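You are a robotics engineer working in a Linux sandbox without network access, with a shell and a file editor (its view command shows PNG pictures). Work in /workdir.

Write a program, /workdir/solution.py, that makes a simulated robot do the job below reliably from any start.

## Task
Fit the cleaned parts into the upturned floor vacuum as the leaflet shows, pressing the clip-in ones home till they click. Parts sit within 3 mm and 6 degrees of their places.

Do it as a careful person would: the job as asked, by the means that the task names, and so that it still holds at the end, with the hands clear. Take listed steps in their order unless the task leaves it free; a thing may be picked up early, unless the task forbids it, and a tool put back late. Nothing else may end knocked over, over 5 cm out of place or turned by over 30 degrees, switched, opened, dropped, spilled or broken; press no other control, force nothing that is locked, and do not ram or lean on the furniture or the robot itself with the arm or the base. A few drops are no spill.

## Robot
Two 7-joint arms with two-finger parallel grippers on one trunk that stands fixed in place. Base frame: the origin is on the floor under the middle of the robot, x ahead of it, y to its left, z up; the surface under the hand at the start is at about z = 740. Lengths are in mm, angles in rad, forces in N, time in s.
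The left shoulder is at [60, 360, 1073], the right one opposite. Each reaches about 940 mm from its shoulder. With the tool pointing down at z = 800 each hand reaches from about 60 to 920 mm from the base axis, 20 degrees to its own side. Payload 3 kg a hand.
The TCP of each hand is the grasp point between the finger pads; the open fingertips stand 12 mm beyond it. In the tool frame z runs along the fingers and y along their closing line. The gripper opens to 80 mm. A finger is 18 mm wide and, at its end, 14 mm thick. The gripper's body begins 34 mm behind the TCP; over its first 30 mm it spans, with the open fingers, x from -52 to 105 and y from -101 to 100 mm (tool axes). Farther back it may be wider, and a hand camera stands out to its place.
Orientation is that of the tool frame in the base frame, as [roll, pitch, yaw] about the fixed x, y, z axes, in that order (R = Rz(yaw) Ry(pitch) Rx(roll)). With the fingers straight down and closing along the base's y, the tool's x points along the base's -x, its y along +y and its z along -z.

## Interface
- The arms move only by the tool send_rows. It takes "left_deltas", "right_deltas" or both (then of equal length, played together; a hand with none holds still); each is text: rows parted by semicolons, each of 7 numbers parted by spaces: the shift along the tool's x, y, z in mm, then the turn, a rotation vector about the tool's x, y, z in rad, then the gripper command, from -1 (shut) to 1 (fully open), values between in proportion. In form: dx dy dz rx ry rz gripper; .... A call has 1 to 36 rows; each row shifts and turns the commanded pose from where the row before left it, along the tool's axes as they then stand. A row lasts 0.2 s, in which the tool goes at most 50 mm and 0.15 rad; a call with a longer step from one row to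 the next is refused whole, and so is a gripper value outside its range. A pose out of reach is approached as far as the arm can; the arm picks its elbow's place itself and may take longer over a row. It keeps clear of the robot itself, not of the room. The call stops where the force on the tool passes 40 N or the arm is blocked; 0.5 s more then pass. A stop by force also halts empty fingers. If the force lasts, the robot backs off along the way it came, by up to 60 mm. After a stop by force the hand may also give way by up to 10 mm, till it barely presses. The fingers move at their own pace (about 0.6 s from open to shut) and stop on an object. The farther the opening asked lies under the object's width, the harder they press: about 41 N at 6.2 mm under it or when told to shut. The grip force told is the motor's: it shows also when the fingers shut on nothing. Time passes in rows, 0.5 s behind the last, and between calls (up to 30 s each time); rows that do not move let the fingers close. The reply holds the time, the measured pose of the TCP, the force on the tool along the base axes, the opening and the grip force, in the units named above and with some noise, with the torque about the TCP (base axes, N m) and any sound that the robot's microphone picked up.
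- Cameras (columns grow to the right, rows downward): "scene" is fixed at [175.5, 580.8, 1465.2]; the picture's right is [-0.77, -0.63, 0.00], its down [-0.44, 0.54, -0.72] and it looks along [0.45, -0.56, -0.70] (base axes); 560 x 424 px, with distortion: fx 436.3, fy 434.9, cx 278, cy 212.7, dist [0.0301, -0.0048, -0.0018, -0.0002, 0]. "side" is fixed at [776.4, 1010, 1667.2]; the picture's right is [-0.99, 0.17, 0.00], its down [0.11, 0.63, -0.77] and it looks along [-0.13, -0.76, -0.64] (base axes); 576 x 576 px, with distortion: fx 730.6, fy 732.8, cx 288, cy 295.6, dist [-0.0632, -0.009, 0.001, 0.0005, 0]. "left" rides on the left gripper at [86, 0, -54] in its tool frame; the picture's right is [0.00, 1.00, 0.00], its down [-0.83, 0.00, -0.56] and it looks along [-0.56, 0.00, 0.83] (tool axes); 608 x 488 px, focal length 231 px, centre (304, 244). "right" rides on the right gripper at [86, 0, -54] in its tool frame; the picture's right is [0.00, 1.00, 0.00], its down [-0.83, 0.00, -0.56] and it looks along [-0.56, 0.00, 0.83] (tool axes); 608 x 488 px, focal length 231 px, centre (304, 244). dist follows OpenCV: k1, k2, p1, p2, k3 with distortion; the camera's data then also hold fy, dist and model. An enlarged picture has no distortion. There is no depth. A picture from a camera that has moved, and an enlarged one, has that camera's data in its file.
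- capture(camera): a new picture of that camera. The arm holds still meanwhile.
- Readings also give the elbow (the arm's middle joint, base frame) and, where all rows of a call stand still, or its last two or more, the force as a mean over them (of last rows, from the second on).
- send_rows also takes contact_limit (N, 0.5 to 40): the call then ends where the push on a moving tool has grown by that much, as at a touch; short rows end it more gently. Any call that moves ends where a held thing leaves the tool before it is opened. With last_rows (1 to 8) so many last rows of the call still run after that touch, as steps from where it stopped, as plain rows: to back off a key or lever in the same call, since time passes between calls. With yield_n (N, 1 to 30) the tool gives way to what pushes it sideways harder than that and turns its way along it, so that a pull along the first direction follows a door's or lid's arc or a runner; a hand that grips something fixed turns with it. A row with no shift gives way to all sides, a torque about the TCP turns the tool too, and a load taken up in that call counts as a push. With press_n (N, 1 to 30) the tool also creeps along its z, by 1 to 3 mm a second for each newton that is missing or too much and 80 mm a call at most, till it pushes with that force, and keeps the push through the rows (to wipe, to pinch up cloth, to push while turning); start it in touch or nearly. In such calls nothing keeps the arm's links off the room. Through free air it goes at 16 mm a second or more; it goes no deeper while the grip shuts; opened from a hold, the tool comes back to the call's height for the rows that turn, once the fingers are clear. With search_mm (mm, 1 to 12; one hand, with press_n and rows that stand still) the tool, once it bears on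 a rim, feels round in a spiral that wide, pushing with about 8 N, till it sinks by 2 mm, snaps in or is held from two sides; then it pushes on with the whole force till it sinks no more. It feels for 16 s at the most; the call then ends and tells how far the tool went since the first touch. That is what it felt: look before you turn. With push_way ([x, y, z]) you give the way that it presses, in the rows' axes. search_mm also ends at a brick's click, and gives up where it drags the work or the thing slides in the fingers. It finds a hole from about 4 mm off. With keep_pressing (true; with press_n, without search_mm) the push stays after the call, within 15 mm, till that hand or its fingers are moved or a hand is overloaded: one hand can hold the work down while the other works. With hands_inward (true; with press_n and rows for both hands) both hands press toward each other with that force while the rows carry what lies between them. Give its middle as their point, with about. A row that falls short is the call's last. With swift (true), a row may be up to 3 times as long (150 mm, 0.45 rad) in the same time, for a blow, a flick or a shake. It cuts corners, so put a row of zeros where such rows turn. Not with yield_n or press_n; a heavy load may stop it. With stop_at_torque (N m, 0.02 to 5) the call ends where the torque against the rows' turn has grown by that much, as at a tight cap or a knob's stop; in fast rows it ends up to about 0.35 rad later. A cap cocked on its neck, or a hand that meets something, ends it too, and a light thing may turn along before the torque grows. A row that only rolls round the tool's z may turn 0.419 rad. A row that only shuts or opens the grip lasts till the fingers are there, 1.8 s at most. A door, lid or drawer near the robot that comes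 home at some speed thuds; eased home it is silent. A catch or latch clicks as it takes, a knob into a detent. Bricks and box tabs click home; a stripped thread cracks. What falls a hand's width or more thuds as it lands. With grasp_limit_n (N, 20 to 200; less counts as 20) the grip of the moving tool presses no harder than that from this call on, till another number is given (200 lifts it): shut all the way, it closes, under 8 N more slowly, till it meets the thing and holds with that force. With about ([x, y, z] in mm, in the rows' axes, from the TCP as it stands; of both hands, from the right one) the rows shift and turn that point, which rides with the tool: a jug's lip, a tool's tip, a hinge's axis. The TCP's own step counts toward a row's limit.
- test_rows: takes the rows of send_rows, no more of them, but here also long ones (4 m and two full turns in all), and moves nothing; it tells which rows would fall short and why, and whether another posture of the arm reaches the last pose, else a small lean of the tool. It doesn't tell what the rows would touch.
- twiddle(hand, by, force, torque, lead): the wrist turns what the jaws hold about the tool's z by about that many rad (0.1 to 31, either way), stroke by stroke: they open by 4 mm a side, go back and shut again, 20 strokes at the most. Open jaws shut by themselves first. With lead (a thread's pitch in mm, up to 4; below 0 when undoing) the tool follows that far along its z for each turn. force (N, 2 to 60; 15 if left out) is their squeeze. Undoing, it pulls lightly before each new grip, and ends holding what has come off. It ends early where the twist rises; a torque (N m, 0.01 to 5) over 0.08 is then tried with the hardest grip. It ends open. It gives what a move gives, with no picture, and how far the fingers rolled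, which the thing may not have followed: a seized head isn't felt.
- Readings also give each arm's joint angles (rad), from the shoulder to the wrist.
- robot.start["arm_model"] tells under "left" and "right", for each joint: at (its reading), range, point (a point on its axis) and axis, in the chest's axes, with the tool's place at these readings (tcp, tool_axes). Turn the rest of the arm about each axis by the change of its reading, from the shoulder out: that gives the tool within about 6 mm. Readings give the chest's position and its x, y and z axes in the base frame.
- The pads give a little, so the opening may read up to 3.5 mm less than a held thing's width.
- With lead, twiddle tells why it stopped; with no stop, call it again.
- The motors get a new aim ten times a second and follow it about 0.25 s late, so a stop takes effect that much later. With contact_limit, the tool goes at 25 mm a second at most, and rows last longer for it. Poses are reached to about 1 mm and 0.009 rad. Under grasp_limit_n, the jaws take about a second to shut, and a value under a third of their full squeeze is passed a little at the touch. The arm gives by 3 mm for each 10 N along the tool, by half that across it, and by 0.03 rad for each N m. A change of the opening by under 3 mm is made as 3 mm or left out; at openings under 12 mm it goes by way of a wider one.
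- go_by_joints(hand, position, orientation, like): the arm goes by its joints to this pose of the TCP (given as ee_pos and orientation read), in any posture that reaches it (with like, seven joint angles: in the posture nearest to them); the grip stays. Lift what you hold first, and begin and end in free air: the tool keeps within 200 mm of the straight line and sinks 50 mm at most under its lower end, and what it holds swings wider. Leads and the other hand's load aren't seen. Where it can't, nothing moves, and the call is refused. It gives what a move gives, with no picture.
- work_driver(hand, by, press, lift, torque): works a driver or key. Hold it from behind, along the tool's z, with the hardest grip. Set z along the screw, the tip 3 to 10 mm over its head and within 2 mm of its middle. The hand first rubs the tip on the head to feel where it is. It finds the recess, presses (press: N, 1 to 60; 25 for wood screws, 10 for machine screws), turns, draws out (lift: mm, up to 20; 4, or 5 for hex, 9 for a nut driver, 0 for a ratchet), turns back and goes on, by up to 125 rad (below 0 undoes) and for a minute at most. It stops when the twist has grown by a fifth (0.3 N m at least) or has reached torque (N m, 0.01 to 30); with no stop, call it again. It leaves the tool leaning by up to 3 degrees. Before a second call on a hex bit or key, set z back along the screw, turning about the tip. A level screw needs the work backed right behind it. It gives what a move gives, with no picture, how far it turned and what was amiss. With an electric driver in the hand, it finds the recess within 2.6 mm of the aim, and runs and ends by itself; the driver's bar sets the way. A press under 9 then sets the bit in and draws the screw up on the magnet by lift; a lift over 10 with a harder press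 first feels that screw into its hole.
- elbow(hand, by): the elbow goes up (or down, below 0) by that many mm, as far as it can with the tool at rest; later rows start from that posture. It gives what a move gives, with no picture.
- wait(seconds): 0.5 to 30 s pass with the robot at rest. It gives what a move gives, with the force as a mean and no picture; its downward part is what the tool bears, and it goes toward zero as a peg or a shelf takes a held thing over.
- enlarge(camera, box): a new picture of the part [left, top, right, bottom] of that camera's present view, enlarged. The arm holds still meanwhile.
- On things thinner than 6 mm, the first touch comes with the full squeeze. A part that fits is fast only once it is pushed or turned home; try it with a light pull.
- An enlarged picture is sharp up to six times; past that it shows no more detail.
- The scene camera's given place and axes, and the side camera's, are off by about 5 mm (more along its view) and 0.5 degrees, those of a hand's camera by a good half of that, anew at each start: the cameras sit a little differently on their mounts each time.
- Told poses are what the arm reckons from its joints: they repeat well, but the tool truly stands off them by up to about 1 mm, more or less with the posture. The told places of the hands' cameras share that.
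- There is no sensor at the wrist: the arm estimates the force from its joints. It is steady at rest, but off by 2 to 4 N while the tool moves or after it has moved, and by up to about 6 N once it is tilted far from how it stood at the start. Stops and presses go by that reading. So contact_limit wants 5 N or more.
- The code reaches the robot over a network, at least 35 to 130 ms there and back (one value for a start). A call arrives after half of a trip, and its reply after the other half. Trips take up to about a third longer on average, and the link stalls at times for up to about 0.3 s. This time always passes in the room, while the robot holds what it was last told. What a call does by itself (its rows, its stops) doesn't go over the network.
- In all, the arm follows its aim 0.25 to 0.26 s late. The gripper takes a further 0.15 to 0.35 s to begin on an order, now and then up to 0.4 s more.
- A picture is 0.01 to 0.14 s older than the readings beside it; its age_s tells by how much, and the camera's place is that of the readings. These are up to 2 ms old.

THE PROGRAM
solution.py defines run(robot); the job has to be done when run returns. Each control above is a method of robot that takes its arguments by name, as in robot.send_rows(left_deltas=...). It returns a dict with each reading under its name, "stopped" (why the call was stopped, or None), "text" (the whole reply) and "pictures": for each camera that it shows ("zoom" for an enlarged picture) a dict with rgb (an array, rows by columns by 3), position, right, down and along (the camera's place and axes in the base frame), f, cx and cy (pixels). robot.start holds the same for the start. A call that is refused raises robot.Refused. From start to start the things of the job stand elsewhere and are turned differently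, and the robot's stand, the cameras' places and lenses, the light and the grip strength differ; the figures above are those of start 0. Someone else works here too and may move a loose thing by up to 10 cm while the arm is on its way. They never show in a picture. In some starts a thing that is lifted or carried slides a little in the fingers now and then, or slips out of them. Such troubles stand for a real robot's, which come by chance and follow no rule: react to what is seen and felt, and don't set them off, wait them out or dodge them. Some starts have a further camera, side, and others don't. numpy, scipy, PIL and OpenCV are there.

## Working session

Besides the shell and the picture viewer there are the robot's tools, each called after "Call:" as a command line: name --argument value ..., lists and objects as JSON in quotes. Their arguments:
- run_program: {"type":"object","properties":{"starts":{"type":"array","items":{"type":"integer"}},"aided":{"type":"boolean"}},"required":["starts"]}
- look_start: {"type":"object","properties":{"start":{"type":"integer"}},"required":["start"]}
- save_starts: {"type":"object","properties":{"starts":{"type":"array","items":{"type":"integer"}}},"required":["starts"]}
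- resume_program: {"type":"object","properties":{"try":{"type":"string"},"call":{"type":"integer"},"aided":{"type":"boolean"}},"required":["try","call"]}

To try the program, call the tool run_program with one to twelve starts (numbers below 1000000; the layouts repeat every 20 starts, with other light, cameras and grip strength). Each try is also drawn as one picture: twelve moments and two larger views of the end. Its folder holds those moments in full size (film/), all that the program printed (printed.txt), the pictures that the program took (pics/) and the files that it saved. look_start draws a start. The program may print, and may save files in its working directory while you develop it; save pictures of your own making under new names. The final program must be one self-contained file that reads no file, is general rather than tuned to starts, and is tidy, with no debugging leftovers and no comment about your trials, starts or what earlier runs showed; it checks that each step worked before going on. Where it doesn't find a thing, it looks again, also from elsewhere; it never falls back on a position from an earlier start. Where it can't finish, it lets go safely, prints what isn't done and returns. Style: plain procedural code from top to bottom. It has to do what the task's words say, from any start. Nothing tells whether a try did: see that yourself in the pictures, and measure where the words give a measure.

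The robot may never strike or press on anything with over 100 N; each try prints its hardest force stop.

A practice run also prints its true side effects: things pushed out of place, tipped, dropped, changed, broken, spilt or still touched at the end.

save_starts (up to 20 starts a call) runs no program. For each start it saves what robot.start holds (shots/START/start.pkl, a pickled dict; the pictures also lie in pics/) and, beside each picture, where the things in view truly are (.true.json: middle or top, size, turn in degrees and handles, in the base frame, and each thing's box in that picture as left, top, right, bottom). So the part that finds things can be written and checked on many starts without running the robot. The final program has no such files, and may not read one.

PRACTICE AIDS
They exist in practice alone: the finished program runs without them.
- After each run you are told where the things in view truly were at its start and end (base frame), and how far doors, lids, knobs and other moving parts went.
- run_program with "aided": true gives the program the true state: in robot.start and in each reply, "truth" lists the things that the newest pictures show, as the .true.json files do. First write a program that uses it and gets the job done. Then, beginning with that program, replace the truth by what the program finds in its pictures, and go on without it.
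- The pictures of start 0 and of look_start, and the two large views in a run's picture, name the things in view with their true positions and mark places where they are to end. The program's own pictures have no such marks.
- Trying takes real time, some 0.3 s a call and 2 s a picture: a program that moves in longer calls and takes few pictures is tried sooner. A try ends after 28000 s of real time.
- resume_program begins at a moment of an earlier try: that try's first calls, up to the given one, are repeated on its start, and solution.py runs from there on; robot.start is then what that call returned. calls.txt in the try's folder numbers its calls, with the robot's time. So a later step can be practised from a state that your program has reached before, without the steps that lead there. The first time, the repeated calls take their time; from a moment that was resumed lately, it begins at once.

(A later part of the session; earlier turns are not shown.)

```bash
cd /workdir; cat src/c_find.py
```

```text
# ---------------------------------------------------------------- finding things in a plan of the table

CELL, MAP_CORNER, MAP_CELLS = 2.0, np.array([100.0, -760.0]), (530, 760)
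PLAN = np.stack(np.indices(MAP_CELLS), axis=-1) * CELL + MAP_CORNER
LEAFLET_DEPTH, LEAFLET_HEIGHT = 193, 265


def cells_of(points):
    return (points[..., :2] - MAP_CORNER) / CELL


def disc(radius):
    return cv2.getStructuringElement(cv2.MORPH_ELLIPSE, (2 * int(round(radius / CELL)) + 1,) * 2)


def lay_flat(view, image, z):
    """An image of the view as it falls on the level z of the plan."""
    lens = np.array([[view["f"], 0, view["centre"][0]], [0, view["f"], view["centre"][1]], [0, 0, 1]])
    level = np.array([[0, CELL, MAP_CORNER[0]], [CELL, 0, MAP_CORNER[1]], [0, 0, z], [0, 0, 1]])
    return cv2.warpPerspective(image, lens @ inverse(camera_of(view))[:3] @ level, MAP_CELLS[::-1],
                               flags=cv2.INTER_LINEAR | cv2.WARP_INVERSE_MAP)


def plan_of(views, images, z, hiding=()):
    """The mean of the views' images on the level z; steep views count most."""
    total, weights = np.zeros((2, *MAP_CELLS), np.float32)
    for view, image in zip(views, images):
        eye = camera_of(view)[:3, 3]
        slant = np.hypot(PLAN[:, :1, 0] - eye[0], PLAN[:1, :, 1] - eye[1]) / max(eye[2] - z, 1)
        weight = lay_flat(view, open_pixels(view, hiding).astype(np.float32), z) * ramp(slant, 1.6, 0.3).astype(np.float32) ** 2
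        total += weight * lay_flat(view, image, z)
        weights += weight
    return total / (weights + 0.01)


def colour_plan(views, colour, z, hiding=()):
    return plan_of(views, (share_of(view, colour) for view in views), z, hiding)


def largest_patch(mask):
    _, labels, stats, _ = cv2.connectedComponentsWithStats(mask.astype(np.uint8))
    return labels == 1 + np.argmax(stats[1:, cv2.CC_STAT_AREA]) if len(stats) > 1 else labels > 0


def find_mat(views):
    seen = cv2.morphologyEx((colour_plan(views, "mat", S["table"]) > 0.5).astype(np.uint8), cv2.MORPH_OPEN, disc(8))
    seen = seen & largest_patch(cv2.dilate(seen, disc(50)))
    mat = np.zeros(MAP_CELLS, np.uint8)
    if seen.any():
        fill(mat, np.argwhere(seen)[:, ::-1], 1)
    return mat


def facing(views, point, count, hiding=()):
    """The views that show a point best."""
    rated = []
    for view in views:
        camera = camera_of(view)
        if sample(open_pixels(view, hiding), project(view, [[point]]))[0, 0]:
            rated.append((np.linalg.norm((point - camera[:3, 3]) * [2, 2, 1]), view))
    return [view for _, view in sorted(rated, key=lambda entry: entry[0])[:count]]


def find_chassis(views):
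    """The chassis' pose from its round grey deck and the pattern of its pockets, or None."""
    z = S["table"] + DECK_HEIGHT
    radius = np.hypot(*(np.indices((161, 161)) - 80)) * CELL
    inside, outside = abs(radius - CHASSIS_RADIUS + 10) < 7, abs(radius - CHASSIS_RADIUS - 12) < 7
    score = cv2.filter2D(colour_plan(views, "white", z), -1, inside / inside.sum() - outside / outside.sum()) * S["mat"]
    centre = shift(*PLAN.reshape(-1, 2)[np.argmax(score)], z)
    light = plan_of(views, [view["light"] for view in views], z)
    points, ways = chassis_edges()

    def contrast(pose):
        deck, off = (sample(light, cells_of(apply(pose, points + side * ways))[None, :, ::-1]) for side in (-3, 3))
        return -np.mean(np.clip(deck - off, -0.3, 0.3))

    views = facing(views, centre[:3, 3], 5)
    guesses = sorted((centre @ turn("z", yaw) for yaw in range(0, 360, 2)), key=contrast)
    other = next(pose for pose in guesses if angle_between(pose, guesses[0]) > 20)
    fits = [fit_pose(views, "chassis", pose, [6, 6, 6, .01, .01, 4], (7, 5, 3)) for pose in (guesses[0], other)]
    note("chassis found", score.max(), [(round(contrast(p), 3), round(s, 2)) for p, s, _ in fits])  #DEV
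    pose, support, _ = max(fits, key=lambda fit: fit[1])
    return pose if score.max() > 0.4 and support > 0.35 else None


def top_view(kind, pose):
    """A part seen from above: for each of its colours a template of the cells in that colour, and its usual height."""
    colours = sorted({colour for colour, _ in SHAPES[kind]} - {"steel"})
    pieces = sorted(zip(pieces_at(kind, pose), SHAPES[kind]), key=lambda entry: entry[0][:, 2].max())
    half = int(max(np.linalg.norm(corners[:, :2], axis=1).max() for corners, _ in pieces) / CELL) + 8
    labels, heights = np.zeros((2, 8 * half + 4, 8 * half + 4), np.float32)
    for corners, (colour, _) in pieces:
        pixels = corners[:, 1::-1] / CELL * 4 + 4 * half + 1.5
        fill(labels, pixels, colours.index(colour) + 1 if colour in colours else -1)
        fill(heights, pixels, float(corners[:, 2].max()))
    whole, *shares = (cv2.resize(mask.astype(np.float32), (2 * half + 1,) * 2, interpolation=cv2.INTER_AREA)
                      for mask in [labels != 0] + [labels == index + 1 for index in range(len(colours))])
    ring = cv2.dilate(whole, disc(12)) - cv2.dilate(whole, disc(2))
    weights = np.sqrt([share.sum() for share in shares])
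    return ({colour: (share / share.sum() - ring / ring.sum()) * weight / weights.sum()
             for colour, share, weight in zip(colours, shares, weights) if weight > 1}, np.median(heights[labels != 0]))


def guesses_for(views, kind, rest, floor, region, hiding):
    """The poses in a region of the plan at which a part, resting so on the level `floor`, matches the colours best."""
    templates, height = top_view(kind, rest)
    rows, columns = (slice(max(cells.min() - 50, 0), cells.max() + 50) for cells in np.nonzero(region))
    plans = {colour: colour_plan(views, colour, floor + height - 2, hiding)[rows, columns] for colour in templates}
    yaws = np.arange(0, 360, 10)
    scores = np.array([sum(cv2.filter2D(plans[colour], -1, template, borderType=cv2.BORDER_CONSTANT)
                           for colour, template in top_view(kind, turn("z", yaw) @ rest)[0].items() if colour in plans)
                       for yaw in yaws])
    best, places, poses = scores.max(axis=0) * region[rows, columns], PLAN[rows, columns], []
    while len(poses) < 6 and best.max() > 0.2:
        row, column = np.unravel_index(np.argmax(best), best.shape)
        poses.append(shift(*places[row, column], floor) @ turn("z", yaws[np.argmax(scores[:, row, column])]) @ rest)
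        best[np.linalg.norm(places - places[row, column], axis=2) < 40] = 0
    return poses


def explained(view, colour):
    """How far the chassis and the parts seated in it account for a colour at each pixel."""
    plain, mask = colour in ("black", "white"), np.zeros(view["light"].shape, np.float32)
    layers = [(plain, lathe((CHASSIS_RADIUS, -DECK_HEIGHT), (CHASSIS_RADIUS, 0))), (colour == "white", lathe((CHASSIS_RADIUS, 0)))]
    layers += [(plain, block(x, y, length, width, 0, 0)) for x, y, length, width, _, _ in POCKETS]
    seated = [(name == colour, apply(thing["seat"], corners).clip([-np.inf, -np.inf, 0]))
              for thing in S["things"] if "seat" in thing for name, corners in SHAPES[thing["kind"]]]
    for shows, corners in layers + sorted(seated, key=lambda layer: layer[1][:, 2].max()):
        fill(mask, project(view, apply(S["chassis"], corners)), float(shows))
    deck = mask * share_of(view, "white") * view["open"] > 0.5
    mask = cv2.dilate(mask, np.ones((5, 5)))
    if colour == "white" and deck.any():
        # The white parts are a little warmer than the deck.
        warmth = cv2.GaussianBlur(view["chroma"][..., 0] - view["chroma"][..., 1], (0, 0), 1)
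        mask *= ramp(warmth - np.median(warmth[deck]), 0.045, 0.015)
    return mask


def unexplained(view, colour, doubt):
    """The share of a colour, cut down to `doubt` where the chassis accounts for it."""
    if colour not in view.setdefault("explained", {}):
        view["explained"][colour] = np.uint8(255 * explained(view, colour))
    return share_of(view, colour) * (1 - view["explained"][colour] * np.float32((1 - doubt) / 255))


def own_colours(view, kind):
    return np.max([share_of(view, colour) for colour, _ in SHAPES[kind] if colour != "steel"], axis=0)


def likeness(view, kind, pose, hiding=()):
    """How far a part's colours fill its silhouette and end there: up to 1, or None if it is out of sight."""
    mask, shown = silhouette(view, pieces_at(kind, pose)), open_pixels(view, hiding) > 0
    if np.sum(shown & (mask > 0)) <= 0.3 * mask.sum() or mask.sum() < 30:
        return None
    distance = cv2.distanceTransform(1 - mask, cv2.DIST_L2, 3) / pixels_per_mm(view, pose[:3, 3])
    ring = shown & (distance > 2.5) & (distance < 9)
    rated = []
    for colour in {colour for colour, _ in SHAPES[kind]} - {"steel"}:
        area = shown & (silhouette(view, [apply(pose, corners) for name, corners in SHAPES[kind] if name == colour]) > 0)
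        rated.append(share_of(view, colour)[area].mean() if area.any() else 1.0)
    colours = [colour for colour in (*HUES, "black", "white") if colour in dict(SHAPES[kind])]
    own = np.max([unexplained(view, colour, 0.35) for colour in colours], axis=0)
    telling = unexplained(view, colours[0], 0)
    return float((own[shown & (mask > 0)].mean() - telling[ring].sum() / max(ring.sum(), 1)) * ramp(min(rated), -0.1, 0.1))


def middle_of(kind, pose):
    return apply(pose, [0, 0, max(corners[:, 2].max() for _, corners in SHAPES[kind]) / 2])


def right_way_round(view, kind, pose):
    """Tells the cup's ends apart by its divider, and the filter's sides by its pleats."""
    def light(xs, ys, z):
        grid = np.dstack([*np.meshgrid(xs, ys), np.full((len(ys), len(xs)), z)])
        return sample(view["light"], project(view, apply(pose, grid)))

    def ridge(x):
        profile = np.median(light(x + np.arange(-7, 7.1, 0.5), np.arange(-18, 19, 2), 44), axis=0)
        return np.max(profile[8:-8] - np.maximum(profile[:-16], profile[16:]))

    if kind == "cup" and ridge(-13.6) > ridge(13.6):
        return pose @ turn("z", 180)
    if kind == "filter":
        top = light(np.arange(-12, 12, 0.5), np.arange(-12, 12, 0.5), 35)
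        if np.abs(np.diff(top.mean(axis=1))).mean() > np.abs(np.diff(top.mean(axis=0))).mean():
            return pose @ turn("z", 90)
    return pose


def refined(views, kind, pose, hiding=()):
    """A resting part's pose, made exact on the views, and how sure it is that the part is there."""
    poses = [pose]
    if kind in ("wheel", "caster") and abs(pose[2, 2]) < 0.5:
        middle = 32 if kind == "wheel" else 19.5
        poses.append(pose @ shift(z=middle) @ turn("x", 180) @ shift(z=-middle))
    poses = [fit_pose(views, kind, pose, [6, 6, .01, .01, .01, 8], (7, 5, 3), hiding)[0] for pose in poses]
    return max((judged(views, kind, right_way_round(views[0], kind, pose), [3, 3, .1, .01, .01, 3], hiding) for pose in poses),
               key=lambda fit: fit[1])


def judged(views, kind, pose, slack, hiding=()):
    pose, support, weakest = fit_pose(views, kind, pose, slack, (3, 2, 1.2), hiding)
    rated = [value for value in (likeness(view, kind, pose, hiding) for view in views) if value is not None]
    return pose, np.mean(rated or [0]) * np.sqrt(support * weakest)


def sightings(views, kind, floor, region, hiding):
    """Poses at which the views may show a part of this kind."""
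    found = []
    for rest in resting_poses(kind):
        for pose in guesses_for(views, kind, rest, floor, region, hiding):
            near = facing(views, middle_of(kind, pose), 4, hiding)
            if near:
                pose, sure = refined(near, kind, pose, hiding)
                found.append({"kind": kind, "pose": pose, "sure": sure})
    return found


VOXEL, VOXELS = 3.0, np.array([110, 110, 50])


def evidence(view, colour, grid):
    """For points in space: positive where the view shows a colour that nothing known explains, negative where another."""
    loose = [apply(thing["pose"], corners) for thing in S["things"] if "seat" not in thing
             for name, corners in SHAPES[thing["kind"]] if name == colour]
    shown = (unexplained(view, colour, 0.6) - 0.5) * open_pixels(view, loose) * (colour != "steel")
    return (sample(shown, project(view, grid)) * ~under_deck(view, grid)).ravel()


def surface_of(kind, ways, random):
    """Points on a part's surface, their colours, and how much of each is seen from each of these ways."""
    hulls = [ConvexHull(corners) for _, corners in SHAPES[kind]]
    triangles = np.vstack([hull.points[hull.simplices] for hull in hulls])
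    normals = np.vstack([hull.equations[:, :3] for hull in hulls])
    colours = np.concatenate([[colour] * len(hull.simplices) for (colour, _), hull in zip(SHAPES[kind], hulls)])
    areas = np.linalg.norm(np.cross(triangles[:, 1] - triangles[:, 0], triangles[:, 2] - triangles[:, 0]), axis=1)
    chosen = np.searchsorted(np.cumsum(areas), np.linspace(0, areas.sum(), 240, endpoint=False))
    points = np.einsum("ij,ijk->ik", random.dirichlet([1, 1, 1], len(chosen)), triangles[chosen])
    seen = np.clip(ways @ normals[chosen].T, 0, None)
    for distance in (0.5, 3, 7, 12, 18, 26, 36):
        for hull in hulls:
            seen *= np.max((points + distance * ways[:, None]) @ hull.equations[:, :3].T + hull.equations[:, 3], axis=2) > -0.01
    keep = seen.max(axis=0) > 0
    return points[keep], colours[chosen][keep], np.float32(seen[:, keep] / seen.sum(axis=1).mean())


def same_way_up(kind, pose):
    """Of the poses that look alike, the one that the grasps are made for."""
    if kind in ("wheel", "caster"):
        return min((pose @ turn("z", yaw) for yaw in range(0, 360, 180 if kind == "wheel" else 3)), key=lambda pose: pose[2, 0])
    rolls = range(0, 360, 90) if "roller" in kind else [0]
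    return max((pose @ shift(z=14) @ turn("x", roll) @ shift(z=-14) for roll in rolls), key=lambda pose: pose[2, 2])


def tumbled_guesses(views, kind, near, ground):
    """The poses near a point, turned any way, at which a part rests on the ground and best covers its colours in the views."""
    random, middle = np.random.default_rng(0), middle_of(kind, np.eye(4))
    corner = np.r_[near[:2] - VOXEL * VOXELS[:2] / 2, S["table"] - 6]
    grid = corner + VOXEL * np.stack(np.indices(VOXELS), axis=-1).reshape(-1, VOXELS[2], 3)
    heights = (grid[..., 2] - sample(cv2.erode(ground, disc(4)), cells_of(grid)[..., ::-1])).ravel()
    ways = Rotation.random(200, 0).as_matrix()[:, 2]
    points, colours, seen = surface_of(kind, ways, random)
    names, which = np.unique(colours, return_inverse=True)
    solids = np.array([[evidence(view, colour, grid) for colour in names] for view in views])

    def score(turns, places):
        cells = np.round(((points - middle) @ turns.transpose(0, 2, 1) + places[:, None] - corner) / VOXEL).astype(int)
        cells = np.ravel_multi_index(np.moveaxis(cells, -1, 0), VOXELS, "clip")
        total = 0.01 * turns[:, 2, 2] - 0.01 * np.clip(abs(heights[cells].min(axis=1) - 2) - 3, 0, None)
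        for view, solid in zip(views, solids):
            toward = np.einsum("ij,ijk->ik", camera_of(view)[:3, 3] - places, turns)
            total += np.sum(seen[np.argmax(toward @ ways.T, axis=1)] * solid[which, cells], axis=1) / len(views)
        return total

    odds = np.exp(16 * solids.max(axis=1).mean(axis=0, dtype=float)) * (heights > 2) * (heights < 40) + 1e-9
    places = grid.reshape(-1, 3)[random.choice(len(odds), 20000, p=odds / odds.sum())]
    angles = random.uniform(-np.pi, np.pi, (20000, 3)) * np.where(random.random((20000, 1)) < 0.3, [0.1, 0.1, 1], 1)
    turns = Rotation.from_euler("xyz", angles).as_matrix()
    best = np.argsort(-score(turns, places))[:200]
    turns, places = turns[best], places[best]
    for spread in np.geomspace(7, 0.6, 40):
        steps = random.normal(size=(8, 200, 6)) * spread * (np.arange(8) > 0)[:, None, None]
        turns = Rotation.from_rotvec(steps[..., 3:].reshape(-1, 3) / 25).as_matrix().reshape(8, 200, 3, 3) @ turns
        places = places + steps[..., :3]
        best = score(turns.reshape(-1, 3, 3), places.reshape(-1, 3)).reshape(8, 200).argmax(axis=0), np.arange(200)
        turns, places = turns[best], places[best]
    S["search"] = score, turns, places  #DEV
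    poses = []
    for index in np.argsort(-score(turns, places)):
        pose = shift(*places[index])
        pose[:3, :3] = turns[index]
        pose = same_way_up(kind, pose @ shift(*-middle))
        if len(poses) < 10 and all(apart(kind, pose, other) > 10 for other in poses):
            poses.append(pose)
    return poses


def apart(kind, a, b):
    """The farthest that any corner of a part lies apart between two poses."""
    return np.linalg.norm(np.vstack(pieces_at(kind, a)) - np.vstack(pieces_at(kind, b)), axis=1).max()


def tumbled_sightings(views, kind, guesses):
    """Poses at which the views may show a part that doesn't rest on the table in its usual way."""
    found = []
    for pose in guesses:
        pose, sure = judged(views, kind, fit_pose(views, kind, pose, [5, 5, 5, 8, 8, 8], (7, 5, 3))[0], [2, 2, 2, 3, 3, 3])
        upright = kind in ("wheel", "caster") or pose[2, 2] > 0
        found.append({"kind": kind, "pose": right_way_round(views[0], kind, same_way_up(kind, pose)),
                      "sure": sure * (0.85 if upright else 0.7), "astray": True})
    return found


def footprint(pieces, margin=0):
    mask = np.zeros(MAP_CELLS, np.uint8)
    for piece in pieces:
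        fill(mask, cells_of(piece)[:, ::-1], 1)
    return cv2.dilate(mask, disc(margin))


def table_pixels(view, tops):
    """1 where the line of sight reaches the mat, a known thing, or a wide smooth stretch of a neighbouring table."""
    chroma = cv2.blur(view["chroma"], (3, 3))
    smooth = np.hypot(*np.gradient(cv2.GaussianBlur(view["light"], (0, 0), 0.6))) < 0.016
    free = cv2.morphologyEx((share_of(view, "mat") > 0.5).astype(np.uint8), cv2.MORPH_OPEN, np.ones((3, 3)))
    for colour, corners in tops:
        off = np.linalg.norm(chroma - colour, axis=2) / (0.05 + 0.25 * np.linalg.norm(colour))
        top = (smooth | (np.linalg.norm(colour) > 0.2)) & (off < 1) & silhouette(view, [corners])
        _, labels, stats, _ = cv2.connectedComponentsWithStats(cv2.morphologyEx(top, cv2.MORPH_OPEN, disc(8)))
        free |= (labels > 0) & (stats[labels, cv2.CC_STAT_AREA] > 2500)
    for thing in S["things"]:
        shown = silhouette(view, pieces_at(thing["kind"], pose_of(thing)))
        free |= cv2.dilate(shown if "seat" in thing else shown & (own_colours(view, thing["kind"]) > 0.2), np.ones((5, 5)))
    return (free | silhouette(view, chassis_pieces())) & view["open"]


def add_leaflet(heights):
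    """The widest hidden patch of the mat is the leaflet, which leans back from its foot."""
    patch = PLAN[largest_patch(cv2.morphologyEx((heights > 0) & cv2.erode(S["mat"], disc(12)), cv2.MORPH_OPEN, disc(24)))]
    if len(patch) < 2000:
        return
    edge = np.array([(patch[patch[:, 1] == y, 0].min(), y) for y in np.unique(patch[:, 1])])
    ways = [turn("z", yaw)[:2, :2] for yaw in np.arange(-30, 30.1, 0.5)]
    way = min(ways, key=lambda way: np.subtract(*np.percentile(edge @ way[:, 0], [55, 10])))
    depth, across = (edge @ way).T
    foot = np.percentile(depth, 25)
    low, high = np.percentile(across[depth < foot + 20], [0, 100])
    depth, across = np.moveaxis(PLAN @ way, -1, 0)
    behind = (depth > foot - 10) & (across > low - 10) & (across < high + 10)
    heights[behind] = LEAFLET_HEIGHT * ramp(depth[behind], foot - 4, foot - 4 + LEAFLET_DEPTH)
    note("leaflet", foot, low, high, heading(way[:, 0]))  #DEV


def map_clutter(views):
    """The height of all else on the tables: each column of the plan is solid up to the first free line of sight."""
    (front, right), (back, left) = PLAN[S["mat"] > 0].min(axis=0), PLAN[S["mat"] > 0].max(axis=0)
    S["front"], S["back"] = front, back
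    chroma = np.dstack([plan_of(views, [view["chroma"][..., k] for view in views], S["table"]) for k in (0, 1)])
    tops = []
    for edge, side in ((right, -1), (left, 1)):
        inward, beyond = PLAN[..., 0] - front, side * (PLAN[..., 1] - edge)
        border = (np.minimum(inward, beyond) > 8) & (np.minimum(inward, beyond) < 22) & (np.maximum(inward, beyond) < 300)
        corners = block((front + back) / 2, edge + side * 200, back - front, 410, S["table"], S["table"])
        tops += [(np.median(chroma[border], axis=0), corners)] if border.any() else []
    clear = [255 * table_pixels(view, tops) for view in views]
    S['clear'] = clear  #DEV
    heights, solid = np.zeros(MAP_CELLS, np.float32), np.ones(MAP_CELLS, bool)
    for level in range(0, 280, 8):
        for view, free in zip(views, clear):
            solid &= lay_flat(view, free, S["table"] + level) < 200
        heights[solid] = level + 8
    heights = cv2.morphologyEx(heights, cv2.MORPH_OPEN, disc(6))
    heights[PLAN[..., 0] < front + 16] = 0
    add_leaflet(heights)
    heights[PLAN[..., 0] > back] = 700
    return heights
```

```bash
cd /workdir; cat src/d_move.py src/e_plan.py
```

```text
# ---------------------------------------------------------------- the arms

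def call(control, **arguments):
    """Uses one of the robot's controls and keeps its readings. A refusal counts as a stop."""
    try:
        reply = getattr(S["robot"], control)(**arguments)
    except S["robot"].Refused as refusal:
        reply = {"stopped": f"refused: {refusal}"}
        note("REFUSED", control, refusal)  #DEV
        return reply  #DEV
    if "left_ee_pos" in reply and control != "test_rows":
        S["now"] = reply
        S["snaps"] += any(sound in str(reply.get("heard")) for sound in ("snap", "click"))
    trace(control, arguments, reply)  #DEV
    return reply


def tool_of(hand):
    pose = shift(*(S["now"][hand + "_ee_pos"] + S["bias"][hand]))
    pose[:3, :3] = Rotation.from_euler("xyz", S["now"][hand + "_orientation"]).as_matrix()
    return S["offset"][hand] @ pose @ shift(z=S["longer"][hand])


def gap_of(hand):
    return S["now"][hand + "_finger_gap"]


def unit(vector):
    return vector / (np.linalg.norm(vector) + 1e-9)


def heading(vector):
    return np.degrees(np.arctan2(vector[1], vector[0]))


def wrapped(degrees, middle=0.0):
    return (degrees - middle + 180) % 360 - 180 + middle


def raised(pose, height):
    return shift(z=height) @ pose


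def posture(hand, pose):
    """Estimates how the arm stands at a tool pose, elbow up: points inside it, the tool's unwound yaw, and the strain."""
    shoulder, axis = S["shoulder"][hand], pose[:3, 2]
    flange = pose[:3, 3] - 207 * axis
    forearm = radial = unit((flange - shoulder) * [1, 1, 0])
    for _ in range(4):
        out = unit(forearm - (forearm @ axis) * axis)
        wrist = flange - 88 * out
        span = np.linalg.norm(wrist - shoulder)
        way = (wrist - shoulder) / span
        slant = np.arccos(np.clip((span ** 2 + 393 ** 2 - 327 ** 2) / (2 * span * 393), -1, 1)) + 0.21
        forearm = np.cos(slant) * way - np.sin(slant) * unit([0, 0, 1] - way[2] * way)
    middle = -45 if hand == "left" else 45
    roll = wrapped(np.degrees(np.arctan2(-pose[:3, 1] @ out, -pose[:3, 0] @ out)), middle)
    bend = np.degrees(np.arccos(np.clip(forearm @ axis, -1, 1))) * np.sign(out @ radial)
    margins = np.array([(712 - span) / 50, (span - 225) / 90, (158 - abs(roll - middle)) / 30, (bend - 12) / 20])
    # A wrist that is bent only sideways is apt to flip on the way there.
    downward = np.degrees(np.arctan2(np.cross(forearm, axis) @ np.cross([0, 0, 1], radial), forearm @ axis))
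    strain = 3 * np.sum(np.clip(1 - np.r_[margins, (downward + 3) / 20], 0, None) ** 2) if margins.min() > 0 else np.inf
    yaw = wrapped(heading(pose[:3, 1]) - 90, heading(out) + roll)
    side = 70 * np.cross(axis, out)
    return np.array([flange, wrist + side, wrist - side, wrist - 90 * forearm, wrist - 180 * forearm]), yaw, strain


def keep_elbow_up(hand):
    """Lifts an elbow that has swung aside. Returns whether the wrist is bent the usual way, which keeps it off the table."""
    shoulder, tool = S["shoulder"][hand], tool_of(hand)
    aside = (S["now"][hand + "_elbow"] - shoulder) @ unit(np.cross([0, 0, 1], posture(hand, tool)[0][1:3].mean(axis=0) - shoulder))
    if abs(aside) > 70:
        before = S["now"][hand + "_elbow"], S["now"][hand + "_joint angles"]  #DEV
        call("elbow", hand=hand, by=200)
        note("ELBOW", aside, np.array(before[0]), np.array(S["now"][hand + "_elbow"]), before[1][4:6], S["now"][hand + "_joint angles"][4:6], (tool_of(hand) - tool)[:3, 3])  #DEV
    return S["now"][hand + "_joint angles"][5] > 0.05


def between(hand, start, goal, step=45.0, sweep=7.5):
    """Poses from start to goal in even steps, turning the way round that the wrist allows."""
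    first, last = posture(hand, start)[1], posture(hand, goal)[1]
    if angle_between(start, goal) < 20:
        last = wrapped(last, first)
    lean = turn("z", -first)[:3, :3] @ start[:3, :3]
    tilt = Rotation.from_matrix(lean.T @ turn("z", -last)[:3, :3] @ goal[:3, :3]).as_rotvec()
    way = goal[:3, 3] - start[:3, 3]
    count = int(max(np.linalg.norm(way) / step, (abs(last - first) + np.degrees(np.linalg.norm(tilt))) / sweep)) + 1
    poses = []
    for share in np.arange(1, count + 1) / count:
        pose = shift(*(start[:3, 3] + share * way)) @ turn("z", first + share * (last - first))
        pose[:3, :3] = pose[:3, :3] @ lean @ Rotation.from_rotvec(share * tilt).as_matrix()
        poses.append(pose)
    return poses


def rows_along(hand, goals, step=45.0, sweep=7.5):
    poses = [tool_of(hand)]
    for goal in goals:
        poses += between(hand, poses[-1], goal, step, sweep)
    moves = [inverse(a) @ b for a, b in zip(poses, poses[1:])]
    return [np.r_[move[:3, 3], Rotation.from_matrix(move[:3, :3]).as_rotvec()] for move in moves]


def deltas(hand, rows):
    grip = S["opening"][hand] / 40 - 1
    return {hand + "_deltas": ";".join(" ".join(f"{value:.5f}" for value in (*row, grip)) for row in rows)}


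def in_reach(hand, goals):
    reply = call("test_rows", **deltas(hand, rows_along(hand, goals, 400, 50)))
    return "text" in reply and "fall short" not in reply["text"]


def move(hand, *goals, step=45.0, **options):
    """Goes through the goals in straight lines. Returns why it stopped early, or None."""
    rows = rows_along(hand, goals, step) + [np.zeros(6)]
    for first in range(0, len(rows), 36):
        stopped = call("send_rows", **deltas(hand, rows[first:first + 36]), **options)["stopped"]
        if stopped:
            return stopped
    return None


def set_opening(hand, opening):
    S["opening"][hand] = float(np.clip(opening, 0, 80))
    call("send_rows", **deltas(hand, [np.zeros(6)] * 3))


def look(hand, points=None):
    """A view from the hand's camera, enlarged to the given points where that makes it sharper."""
    tool, box = tool_of(hand), None
    if points is not None:
        pixels = project(S["lens"][hand], points, tool @ CAMERA_ON_TOOL @ S["mount"][hand])
        size = S["lens"][hand]["size"]
        low, high = np.clip(pixels.min(axis=0), 0, size), np.clip(pixels.max(axis=0), 0, size)
        half = size / 2 * np.clip(np.max((high - low + 12) / size), 1 / 6, 1)
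        middle = np.clip((low + high) / 2, half, size - half)
        if half[0] < 0.45 * size[0]:
            box = [int(round(value)) for value in (*(middle - half), *(middle + half))]
    pictures = call("enlarge", camera=hand, box=box).get("pictures") if box else None
    picture = pictures["zoom"] if pictures else call("capture", camera=hand)["pictures"][hand]
    record(picture, hand, tool, gap_of(hand))  #DEV
    view = make_view(picture, hand, gap_of(hand))
    # The told places of tool and camera disagree by a millimetre or so; all is reckoned from the camera's.
    S["bias"][hand] = S["bias"][hand] + 0.4 * (view["tool"] - tool_of(hand))[:3, 3]
    return view


# ---------------------------------------------------------------- room for the hand

def skin(x, y, z, step):
    """Points all over the faces of the box with the given ranges."""
    axes = [np.linspace(low, high, int((high - low) / step) + 2) for low, high in (x, y, z)]
    points = np.stack(np.meshgrid(*axes), axis=-1).reshape(-1, 3)
    return points[np.any((points == points.min(axis=0)) | (points == points.max(axis=0)), axis=1)]


FINGER = np.vstack([skin((-9, 9), (0, 14), (-8, 12), 4), skin((-10, 10), (0, 21), (-20, -8), 5),
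                    skin((-12, 12), (0, 28), (-34, -20), 5)])
HAND_BODY = np.vstack([skin((-21, 21), (-104, 104), (-112, -34), 11), skin((-52, -28), (-16, 16), (-86, -48), 11),
                       skin((-44, 44), (-98, 44), (-160, -112), 14), skin((28, 73), (-8, 8), (-104, -74), 12),
                       apply(shift(91, 0, -70) @ turn("y", -34), skin((-14, 14), (-13, 13), (-13, 13), 9))])
ARM_LINK = lathe((1, -65), (33, -56), (56, -33), (65, 0), sides=16)


def chassis_pieces():
    posts = [block(x, -78, 8, 8, 0, 8) for x in (-82, 82)]
    return [apply(S["chassis"], piece) for piece in [lathe((CHASSIS_RADIUS, -DECK_HEIGHT), (CHASSIS_RADIUS, 0))] + posts]


def pose_of(thing):
    return S["chassis"] @ thing["seat"] if "seat" in thing else thing["pose"]


def others(*left_out):
    return [piece for thing in S["things"] if not any(thing is other for other in left_out)
            for piece in pieces_at(thing["kind"], pose_of(thing))]


def known_heights(*left_out):
    """The height of the chassis, with its pockets, and of the parts."""
    deck, things = np.full((2, *MAP_CELLS), S["table"], np.float32)
    pockets = [block(x, y, length - 2, width - 2, floor, floor) for x, y, length, width, _, floor in POCKETS]
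    pockets = [apply(S["chassis"], piece) for piece in pockets + [block(0, 8, 148, 3, -14, -14)]]
    for image, pieces in ((deck, chassis_pieces() + pockets), (things, sorted(others(*left_out), key=lambda p: p[:, 2].max()))):
        for piece in pieces:
            fill(image, cells_of(piece)[:, ::-1], float(piece[:, 2].max()))
    return np.maximum(deck, things)


def height_maps(*left_out):
    """The height of all that stands on the table, widened a little for the fingers and more for the rest."""
    heights = np.maximum(known_heights(*left_out), S["table"] + S["clutter"])
    maps = {name: cv2.dilate(heights, disc(radius)) for name, radius in (("fingers", 2), ("body", 6), ("ease", 16))}
    return dict(maps, travel=np.maximum(maps["body"], S["table"] + 72))


def headroom(heights, points):
    cells = np.clip(np.round(cells_of(points)).astype(int), 0, np.array(MAP_CELLS) - 1)
    return float(np.min(points[:, 2] - heights[cells[:, 0], cells[:, 1]]))


def finger_points(pose, opening):
    one = FINGER + [0, opening / 2, 0]
    return apply(pose, np.vstack([one, one * [1, -1, 1]]))


def body_points(pose, joints):
    return np.vstack([apply(pose, HAND_BODY)] + [ARM_LINK + joint for joint in joints])


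def lifted_clear(hand, pose, maps, load=None):
    """The pose, raised till the arm and its load pass over all that is under them."""
    points = [body_points(pose, posture(hand, pose)[0]), finger_points(pose, S["opening"][hand])]
    points += [] if load is None else [apply(pose, load)]
    return raised(pose, max(0, 14 - headroom(maps["travel"], np.vstack(points))))


def near_edge(x):
    """By how much a place is too near the table's front or back edge for a part that slips there to stay on the table."""
    return np.clip(170 - np.minimum(x - S["front"], S["back"] + 60 - x), 0, None)


def routes(hand, start, goal, maps, load=None):
    """Ways to the goal, the best first: up just as far as things demand, across, and down."""
    middle = (start[:3, 3] + goal[:3, 3]) / 2
    inward = unit((S["shoulder"][hand] - middle) * [1, 1, 0])
    found = []
    for detour in (0, 70, 150, -100):
        level = [raised(pose, -pose[2, 3]) for pose in (start, goal)]
        poses = [level[0]] + between(hand, *level, 20, 8)
        bulge = np.minimum(1, 3 * np.minimum(np.linspace(0, 1, len(poses)), np.linspace(1, 0, len(poses))))
        poses = [shift(*(detour * share * inward)) @ pose for pose, share in zip(poses, bulge)]
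        height = min(start[2, 3], goal[2, 3])
        for pose in poses:
            height = lifted_clear(hand, raised(pose, height), maps, load)[2, 3]
        third = len(poses) // 3
        corners = [raised(pose, height) for pose in (poses[0], poses[third], poses[-1 - third], poses[-1])]
        strain = max(min(posture(hand, raised(pose, height))[2], 100) for pose in poses)
        risk = 0 if load is None else np.mean([near_edge(pose[0, 3]) for pose in poses])
        found.append((height + abs(detour) / 4 + 3 * strain + 4 * risk, corners + [goal]))
    return [way for _, way in sorted(found, key=lambda entry: entry[0])]


# ---------------------------------------------------------------- choosing grasps

def rested(kind, pose):
    """The pose, shifted till the part touches the level 0 with its middle over the origin."""
    corners = np.vstack(pieces_at(kind, pose))
    return shift(*-(corners.min(axis=0) + corners.max(axis=0))[:2] / 2, -corners[:, 2].min()) @ pose


def resting_poses(kind):
    """The usual ways in which a part rests on the table."""
    return [np.eye(4)] * (kind != "caster") + [rested(kind, turn("y", 90))] * (kind in ("wheel", "caster"))


def tilt_of(kind, pose):
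    """How far a part leans from the nearest usual way to rest."""
    up = same_way_up(kind, pose)[2, :3]
    return np.degrees(np.arccos(min(max(up @ rest[2, :3] for rest in resting_poses(kind)), 1)))


def from_above(x, y, tips, closing, width, cost=0.0, pitches=(0, -15, 15, 30, -30, 45)):
    """Grasps of a standing part, with the fingertips reaching down to the height `tips`."""
    grasps = []
    for flip in (0, 180):
        for pitch in pitches:
            sine, cosine = np.sin(np.radians(pitch)), np.cos(np.radians(pitch))
            pose = (shift(x, y, tips) @ turn("z", closing + flip) @ shift(7 * sine, 0, 12 * cosine + 9 * abs(sine))
                    @ turn("y", pitch) @ DOWN)
            grasps.append({"pose": pose, "width": width, "cost": cost + (pitch / 15) ** 2})
    return grasps


def from_the_side(x, z, width):
    """Grasps that close along a part's y and lean between its top and the side that is up while it lies."""
    return [{"pose": shift(-x, 0, z) @ turn("y", -lean) @ turn("z", flip) @ DOWN, "width": width, "cost": 0.0}
            for lean in (33, 37, 45, 53, 57) for flip in (0, 180)]


def while_lying(kind, grasps):
    return [dict(grasp, pose=inverse(resting_poses(kind)[-1]) @ grasp["pose"]) for grasp in grasps]


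def along_length(tips, width, offsets, y=0.0):
    return [grasp for x in offsets for grasp in from_above(x, y, tips, 0, width, abs(x) / 8)]


def roller_grasps():
    """By the body, best near an end; by an end plate; and by a plate that has come to lie askew in its slot."""
    grasps = [grasp for x, cost in ((-45, 0), (45, 0), (-22, 8), (22, 8), (0, 10)) for grasp in from_above(x, 0, 9.5, 0, 26, cost)]
    for x in (-69.5, 69.5):
        grasps += [grasp for tips in (16, 20) for grasp in from_above(x, 0, tips, 0, 28, tips / 2 - 2, (0,))]
        grasps += [dict(grasp, pose=shift(z=14) @ turn("x", roll) @ grasp["pose"])
                   for roll in (-22, 22) for grasp in from_above(x, 0, 2, 0, 31, 20, (0,))]
    return grasps


def all_round_grasps(kind, pose):
    """Grasps of a part's main piece over those of its faces that are up."""
    grasps = []
    for face in [turn("x", angle) for angle in (0, 90, 180, 270)] + [turn("y", 90), turn("y", 270)]:
        for frame in (face, face @ turn("z", 90)) if (pose @ face)[2, 2] > 0.6 else ():
            corners = apply(inverse(frame), SHAPES[kind][0][1])
            (x, y, _), (length, width, _), top = corners.mean(axis=0), np.ptp(corners, axis=0), corners[:, 2].max()
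            grasps += [dict(grasp, pose=frame @ grasp["pose"], cost=abs(along) / 8 + 80 / depth)
                       for along in (0, -length / 3, length / 3) for depth in (5, 12, 20)
                       for grasp in from_above(x + along, y, top - depth, 0, width, 0, range(-52, 54, 15))]
    return [grasp for grasp in grasps
            if grasp["width"] < 77 and clear_of(kind, grasp, np.vstack([HAND_BODY, finger_points(np.eye(4), grasp["width"] + 5)]))]


def clear_of(kind, grasp, points=HAND_BODY):
    """Whether these points of the gripper stay off the part that it holds."""
    points = apply(grasp["pose"], points)
    return all(np.max(points @ faces[:, :3].T + faces[:, 3], axis=1).min() > 2
               for faces in (ConvexHull(corners).equations for _, corners in SHAPES[kind]))


GRASPS = {
    "battery": along_length(11, 30, (0, -14, 14)) + from_above(0, 0, 11, 90, 72, 3) + from_above(0, 0, 15.2, 0, 30, 8, (0,)),
    "cover": from_above(0, 0, 5.8, 0, 12) + from_above(0, 0, 5.8, 90, 36, 1),
    "rubber roller": roller_grasps(),
    "bristle roller": roller_grasps(),
    "guard": along_length(4, 10, (0, -10, 10), -36) + along_length(4, 10, (0, -10, 10), 36),
    "cup": along_length(32, 50, (0, -18, 18)) + from_above(13.6, 0, 30, 90, 2.6, 4),
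    "filter": from_above(0, 0, 25, 0, 42) + from_above(0, 0, 25, 90, 39),
    "lid": along_length(5.8, 50, (0, -16, 16)),
    "wheel": from_above(0, 0, 38, 90, 17) + from_the_side(8, 24, 76)
    + while_lying("wheel", from_above(-10, 0, 12, 0, 76) + from_above(-10, 0, 21, 0, 76, 6) + from_above(0, 0, 12, 90, 60.6, 2)),
    "brush": [dict(grasp, pose=turn("z", arm) @ grasp["pose"]) for arm in (0, 120, 240)
              for grasp in from_above(6.5, 0, 3.5, 0, 24)],
    "caster": from_the_side(5.5, 26, 24) + while_lying("caster", from_above(4, 0, 5, 0, 24) + [
        grasp for x, closing, width in ((2, 28, 27), (2, -28, 27), (0, 60, 33), (0, -60, 33), (0, 90, 35))
        for grasp in from_above(x, 0, 4, closing, width, 12, (0, -15, 15))]),
}
GRASPS = {kind: [grasp for grasp in grasps if clear_of(kind, grasp)] for kind, grasps in GRASPS.items()}
# Where the fingertips press on a part: the spots along it, the height of its top, the hand's turns and its opening.
PRESSES = {kind: [[press for closing in closings for press in from_above(x, 0, top, closing, width, 0, (0,))] for x in spots]
           for kind, spots, top, closings, width in (
               ("battery", [0], 21, (0, 90), 0), ("cover", [0], 14, (0, 90), 0),
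               ("rubber roller", [-69.5, 69.5], 28, (0, 90), 0), ("bristle roller", [-69.5, 69.5], 28, (0, 90), 0),
               ("guard", [0], 12, (0,), 58), ("cup", [0], 43.3, (0,), 36), ("filter", [0], 35.5, (0, 90), 0),
               ("lid", [0], 12.8, (0, 90), 0), ("wheel", [0], 59.7, (0, 90), 0), ("brush", [0], 16, (0, 60, 120), 0),
               ("caster", [0], 34.5, (0, 60, 120), 0))}
# How far above its seat a part begins to enter it, and how far it may slide down once it is let go.
ENTRY = {"battery": 21.5, "cover": 3, "rubber roller": 24, "bristle roller": 24, "guard": 3, "cup": 35.5, "filter": 41.6,
         "lid": 5, "wheel": 34, "brush": 8, "caster": 13}
MOST_FALL = {"battery": 17, "cover": 2, "rubber roller": 20, "bristle roller": 20, "guard": 1.5, "cup": 8, "filter": 20,
             "lid": 2, "wheel": 9, "brush": 2, "caster": 5}
# The way along the chassis' y from the divider between the rollers to each roller's outer wall.
OUTWARD = {"rubber roller": 1, "bristle roller": -1}
CLIP_IN = ("cover", "guard", "lid", "wheel", "brush", "caster")


def opening_for(grasp, spare):
    return min(grasp["width"] + 2 * spare, 80)


def shortfall(tool, grasp, maps, spare=3):
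    """How far above a pose the hand has to stay so that its open fingers touch nothing."""
    return max(0.0, 1 - headroom(maps["fingers"], finger_points(tool, opening_for(grasp, spare))))


def grasp_cost(hand, grasp, pose, maps, allowance):
    """How awkward it is to hold a part so at this pose; on the chassis the hand may stop short of it."""
    tool = pose @ grasp["pose"]
    if tool[2, 2] > -0.5 or abs(tool[2, 1]) > 0.65:
        return np.inf
    short = shortfall(tool, grasp, maps, 3 if allowance else 5)
    if short > allowance:
        return np.inf
    tool = raised(tool, short)
    joints, _, strain = posture(hand, tool)
    body = body_points(tool, joints)
    if strain == np.inf or headroom(maps["body"], body) < 4:
        return np.inf
    crowding = np.clip(12 - headroom(maps["ease"], body), 0, 12) / 4
    crowding += 0 if allowance else 2 * (headroom(maps["body"], finger_points(tool, opening_for(grasp, 5))) < 1)
    return strain + crowding + grasp["cost"] / 2 + short / 5 + 15 * abs(tool[2, 1])


def most_short(thing):
    return min(MOST_FALL[thing["kind"]], 6) * ("astray" in thing)


def ease_of_taking(thing, maps):
    return min(grasp_cost(hand, grasp, thing["pose"], maps, most_short(thing)) for hand in HANDS for grasp in GRASPS[thing["kind"]])


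def room_below(maps, height):
    """For each cell of the plan, the distance to the nearest thing that stands higher than this over the table."""
    return cv2.distanceTransform((maps["fingers"] < S["table"] + height).astype(np.uint8), cv2.DIST_L2, 5) * CELL


def free_spots(maps, near, apart_by=0):
    """Roomy places on the mat, the handiest to a point first."""
    room = room_below(maps, 3)
    inland = cv2.distanceTransform(S["mat"], cv2.DIST_L2, 5) * CELL
    reach = np.min([abs(np.linalg.norm(PLAN - S["shoulder"][hand][:2], axis=2) - 520) for hand in HANDS], axis=0)
    distance = np.linalg.norm(PLAN - near[:2], axis=2)
    score = np.minimum(room, 150) - np.clip(reach - 60, 0, None) / 2 - distance / 10 - near_edge(PLAN[..., 0]) / 3
    score[(inland < 65) | (room < 45) | (distance < apart_by)] = -np.inf
    spots = []
    while len(spots) < 5 and score.max() > -np.inf:
        spots.append(PLAN.reshape(-1, 2)[np.argmax(score)])
        score[np.linalg.norm(PLAN - spots[-1], axis=2) < 90] = -np.inf
    return spots


def stops_at(spots, kind, rests, maps):
    """The poses at these spots in which a part, resting in one of these ways, has room."""
    outline = outline_points(kind)
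    stops = [shift(*spot, S["table"]) @ turn("z", yaw) @ rest for spot in spots for rest in rests for yaw in range(0, 360, 30)]
    return [stop for stop in stops if headroom(maps["body"], apply(stop, outline)) > -2]


def failures(hand, grasp):
    return sum(hand == other and alike(grasp["pose"], grip, 10) for other, grip in S["failed"])


def transfers(thing, seats, spots=()):
    """The first moves of the ways that bring a part to a seat, by way of the spots if need be; with no seats, to a spot."""
    kind, maps = thing["kind"], height_maps(thing)
    holds = [(hand, grasp) for hand in HANDS for grasp in GRASPS[kind]]
    stops = stops_at(spots, kind, resting_poses(kind), maps)
    poses = [thing["pose"]] + seats + stops
    shorts = [most_short(thing)] + [MOST_FALL[kind]] * len(seats) + [0] * len(stops)
    cost = np.array([[grasp_cost(hand, grasp, pose, maps, short) for hand, grasp in holds] for pose, short in zip(poses, shorts)])
    cost[1 + len(seats):] += np.reshape([near_edge(stop[0, 3]) / 30 for stop in stops], (-1, 1))
    legs = np.min(cost[:, None] + cost[None], axis=2) + 10
    onward = np.array([np.inf] + [0.0] * len(seats) + [np.inf if seats else 0.0] * len(stops))
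    for _ in range(3):
        onward[1:] = np.minimum(onward, np.min(legs + onward, axis=1))[1:]
    bias = [0.5 * (hand != S["active"]) + 4 * failures(hand, grasp) for hand, grasp in holds]
    total = cost[0] + cost + onward[:, None] + bias
    return [{"thing": thing, "hand": holds[hold][0], "grasp": holds[hold][1], "goal": poses[index],
             "seated": index <= len(seats), "cost": total[index, hold]}
            for index, hold in zip(*np.unravel_index(np.argsort(total, axis=None)[:300], total.shape))
            if total[index, hold] < np.inf]


def tippings(thing):
    """Ways to turn a tumbled part about the fingers' closing line and set it down so that it settles nearer to upright."""
    kind, pose, maps = thing["kind"], thing["pose"], height_maps(thing)
    spots, plans = free_spots(maps, pose[:3, 3])[:2], []
    for grasp in all_round_grasps(kind, pose):
        costs = {hand: grasp_cost(hand, grasp, pose, maps, 0) + 4 * failures(hand, grasp) for hand in HANDS}
        for angle in (-110, -100, -90, 90, 100, 110) if min(costs.values()) < np.inf else ():
            tool = pose @ grasp["pose"] @ turn("y", angle)
            if tool[2, 2] < -0.5:
                lean = rested(kind, tool @ inverse(grasp["pose"]))
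                tilt = tilt_of(kind, lean)
                # A part that is left on its side should show the robot its top, from where it is taken next.
                plans += [{"thing": thing, "hand": hand, "grasp": grasp, "goal": stop, "seated": False, "tip": True,
                           "cost": cost + grasp_cost(hand, grasp, stop, maps, 0) + tilt * (1 + stop[0, 2] / 12)}
                          for stop in stops_at(spots, kind, [lean], maps) for hand, cost in costs.items() if cost < np.inf]
    return [plan for plan in plans if plan["cost"] < np.inf]


def drags(thing):
    """Ways to draw a part that can't be taken where it lies to where it can, with the fingertips pressed on its top."""
    kind, pose, maps = thing["kind"], thing["pose"], height_maps(thing)
    tops = [np.r_[piece[:, :2].mean(axis=0), piece[:, 2].max()] for piece in pieces_at(kind, pose)]
    spot = max(tops, key=lambda top: top[2] - np.linalg.norm((top - middle_of(kind, pose))[:2]) / 8)
    presses = [{"pose": inverse(pose) @ shift(*spot) @ turn("z", yaw) @ turn("y", pitch) @ shift(8 * np.sign(pitch), 0, 12) @ DOWN,
                "width": 0, "cost": (pitch / 15) ** 2} for yaw in range(0, 360, 15) for pitch in (0, -15, 15, 30, -30, 45)]
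    holds = sorted(((grasp_cost(hand, press, pose, maps, 0), hand, press) for hand in HANDS for press in presses),
                   key=lambda hold: hold[0])
    outline, plans = apply(pose, outline_points(kind)), []
    room = np.minimum(room_below(maps, 45), 130) * cv2.erode(cv2.dilate(S["mat"], np.ones((1, 61), np.uint8)), disc(30))
    for length in (30, 60, 100):
        for way in (apply(turn("z", yaw), [length, 0, 0]) for yaw in range(0, 360, 20)):
            path = [shift(*(way * share)) for share in np.linspace(0, 1, length // 10 + 1)]
            clear = [headroom(maps["fingers"], apply(step, outline)) > -3 for step in path]
            space = room[tuple(cells_of(spot + way).astype(int))]
            if not all(clear[1:]) or not space:
                continue
            ease = min(ease_of_taking(dict(thing, pose=path[-1] @ pose), maps), 60) + length / 20
            hold = next((hold for hold in holds[:40] if hold[0] < np.inf and all(
                grasp_cost(hold[1], hold[2], step @ pose, maps, 0) < np.inf for step in path[::-2])), None)
            if hold:
                plans.append({"thing": thing, "hand": hold[1], "grasp": hold[2], "goal": path[-1] @ pose, "seated": False,
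                              "drag": True, "cost": ease + hold[0] - space / 10})
    return plans


def outline_points(kind):
    """Points all over the boxes round a part's pieces."""
    return np.vstack([skin(*zip(corners.min(axis=0), corners.max(axis=0)), 8) for _, corners in SHAPES[kind]])
```

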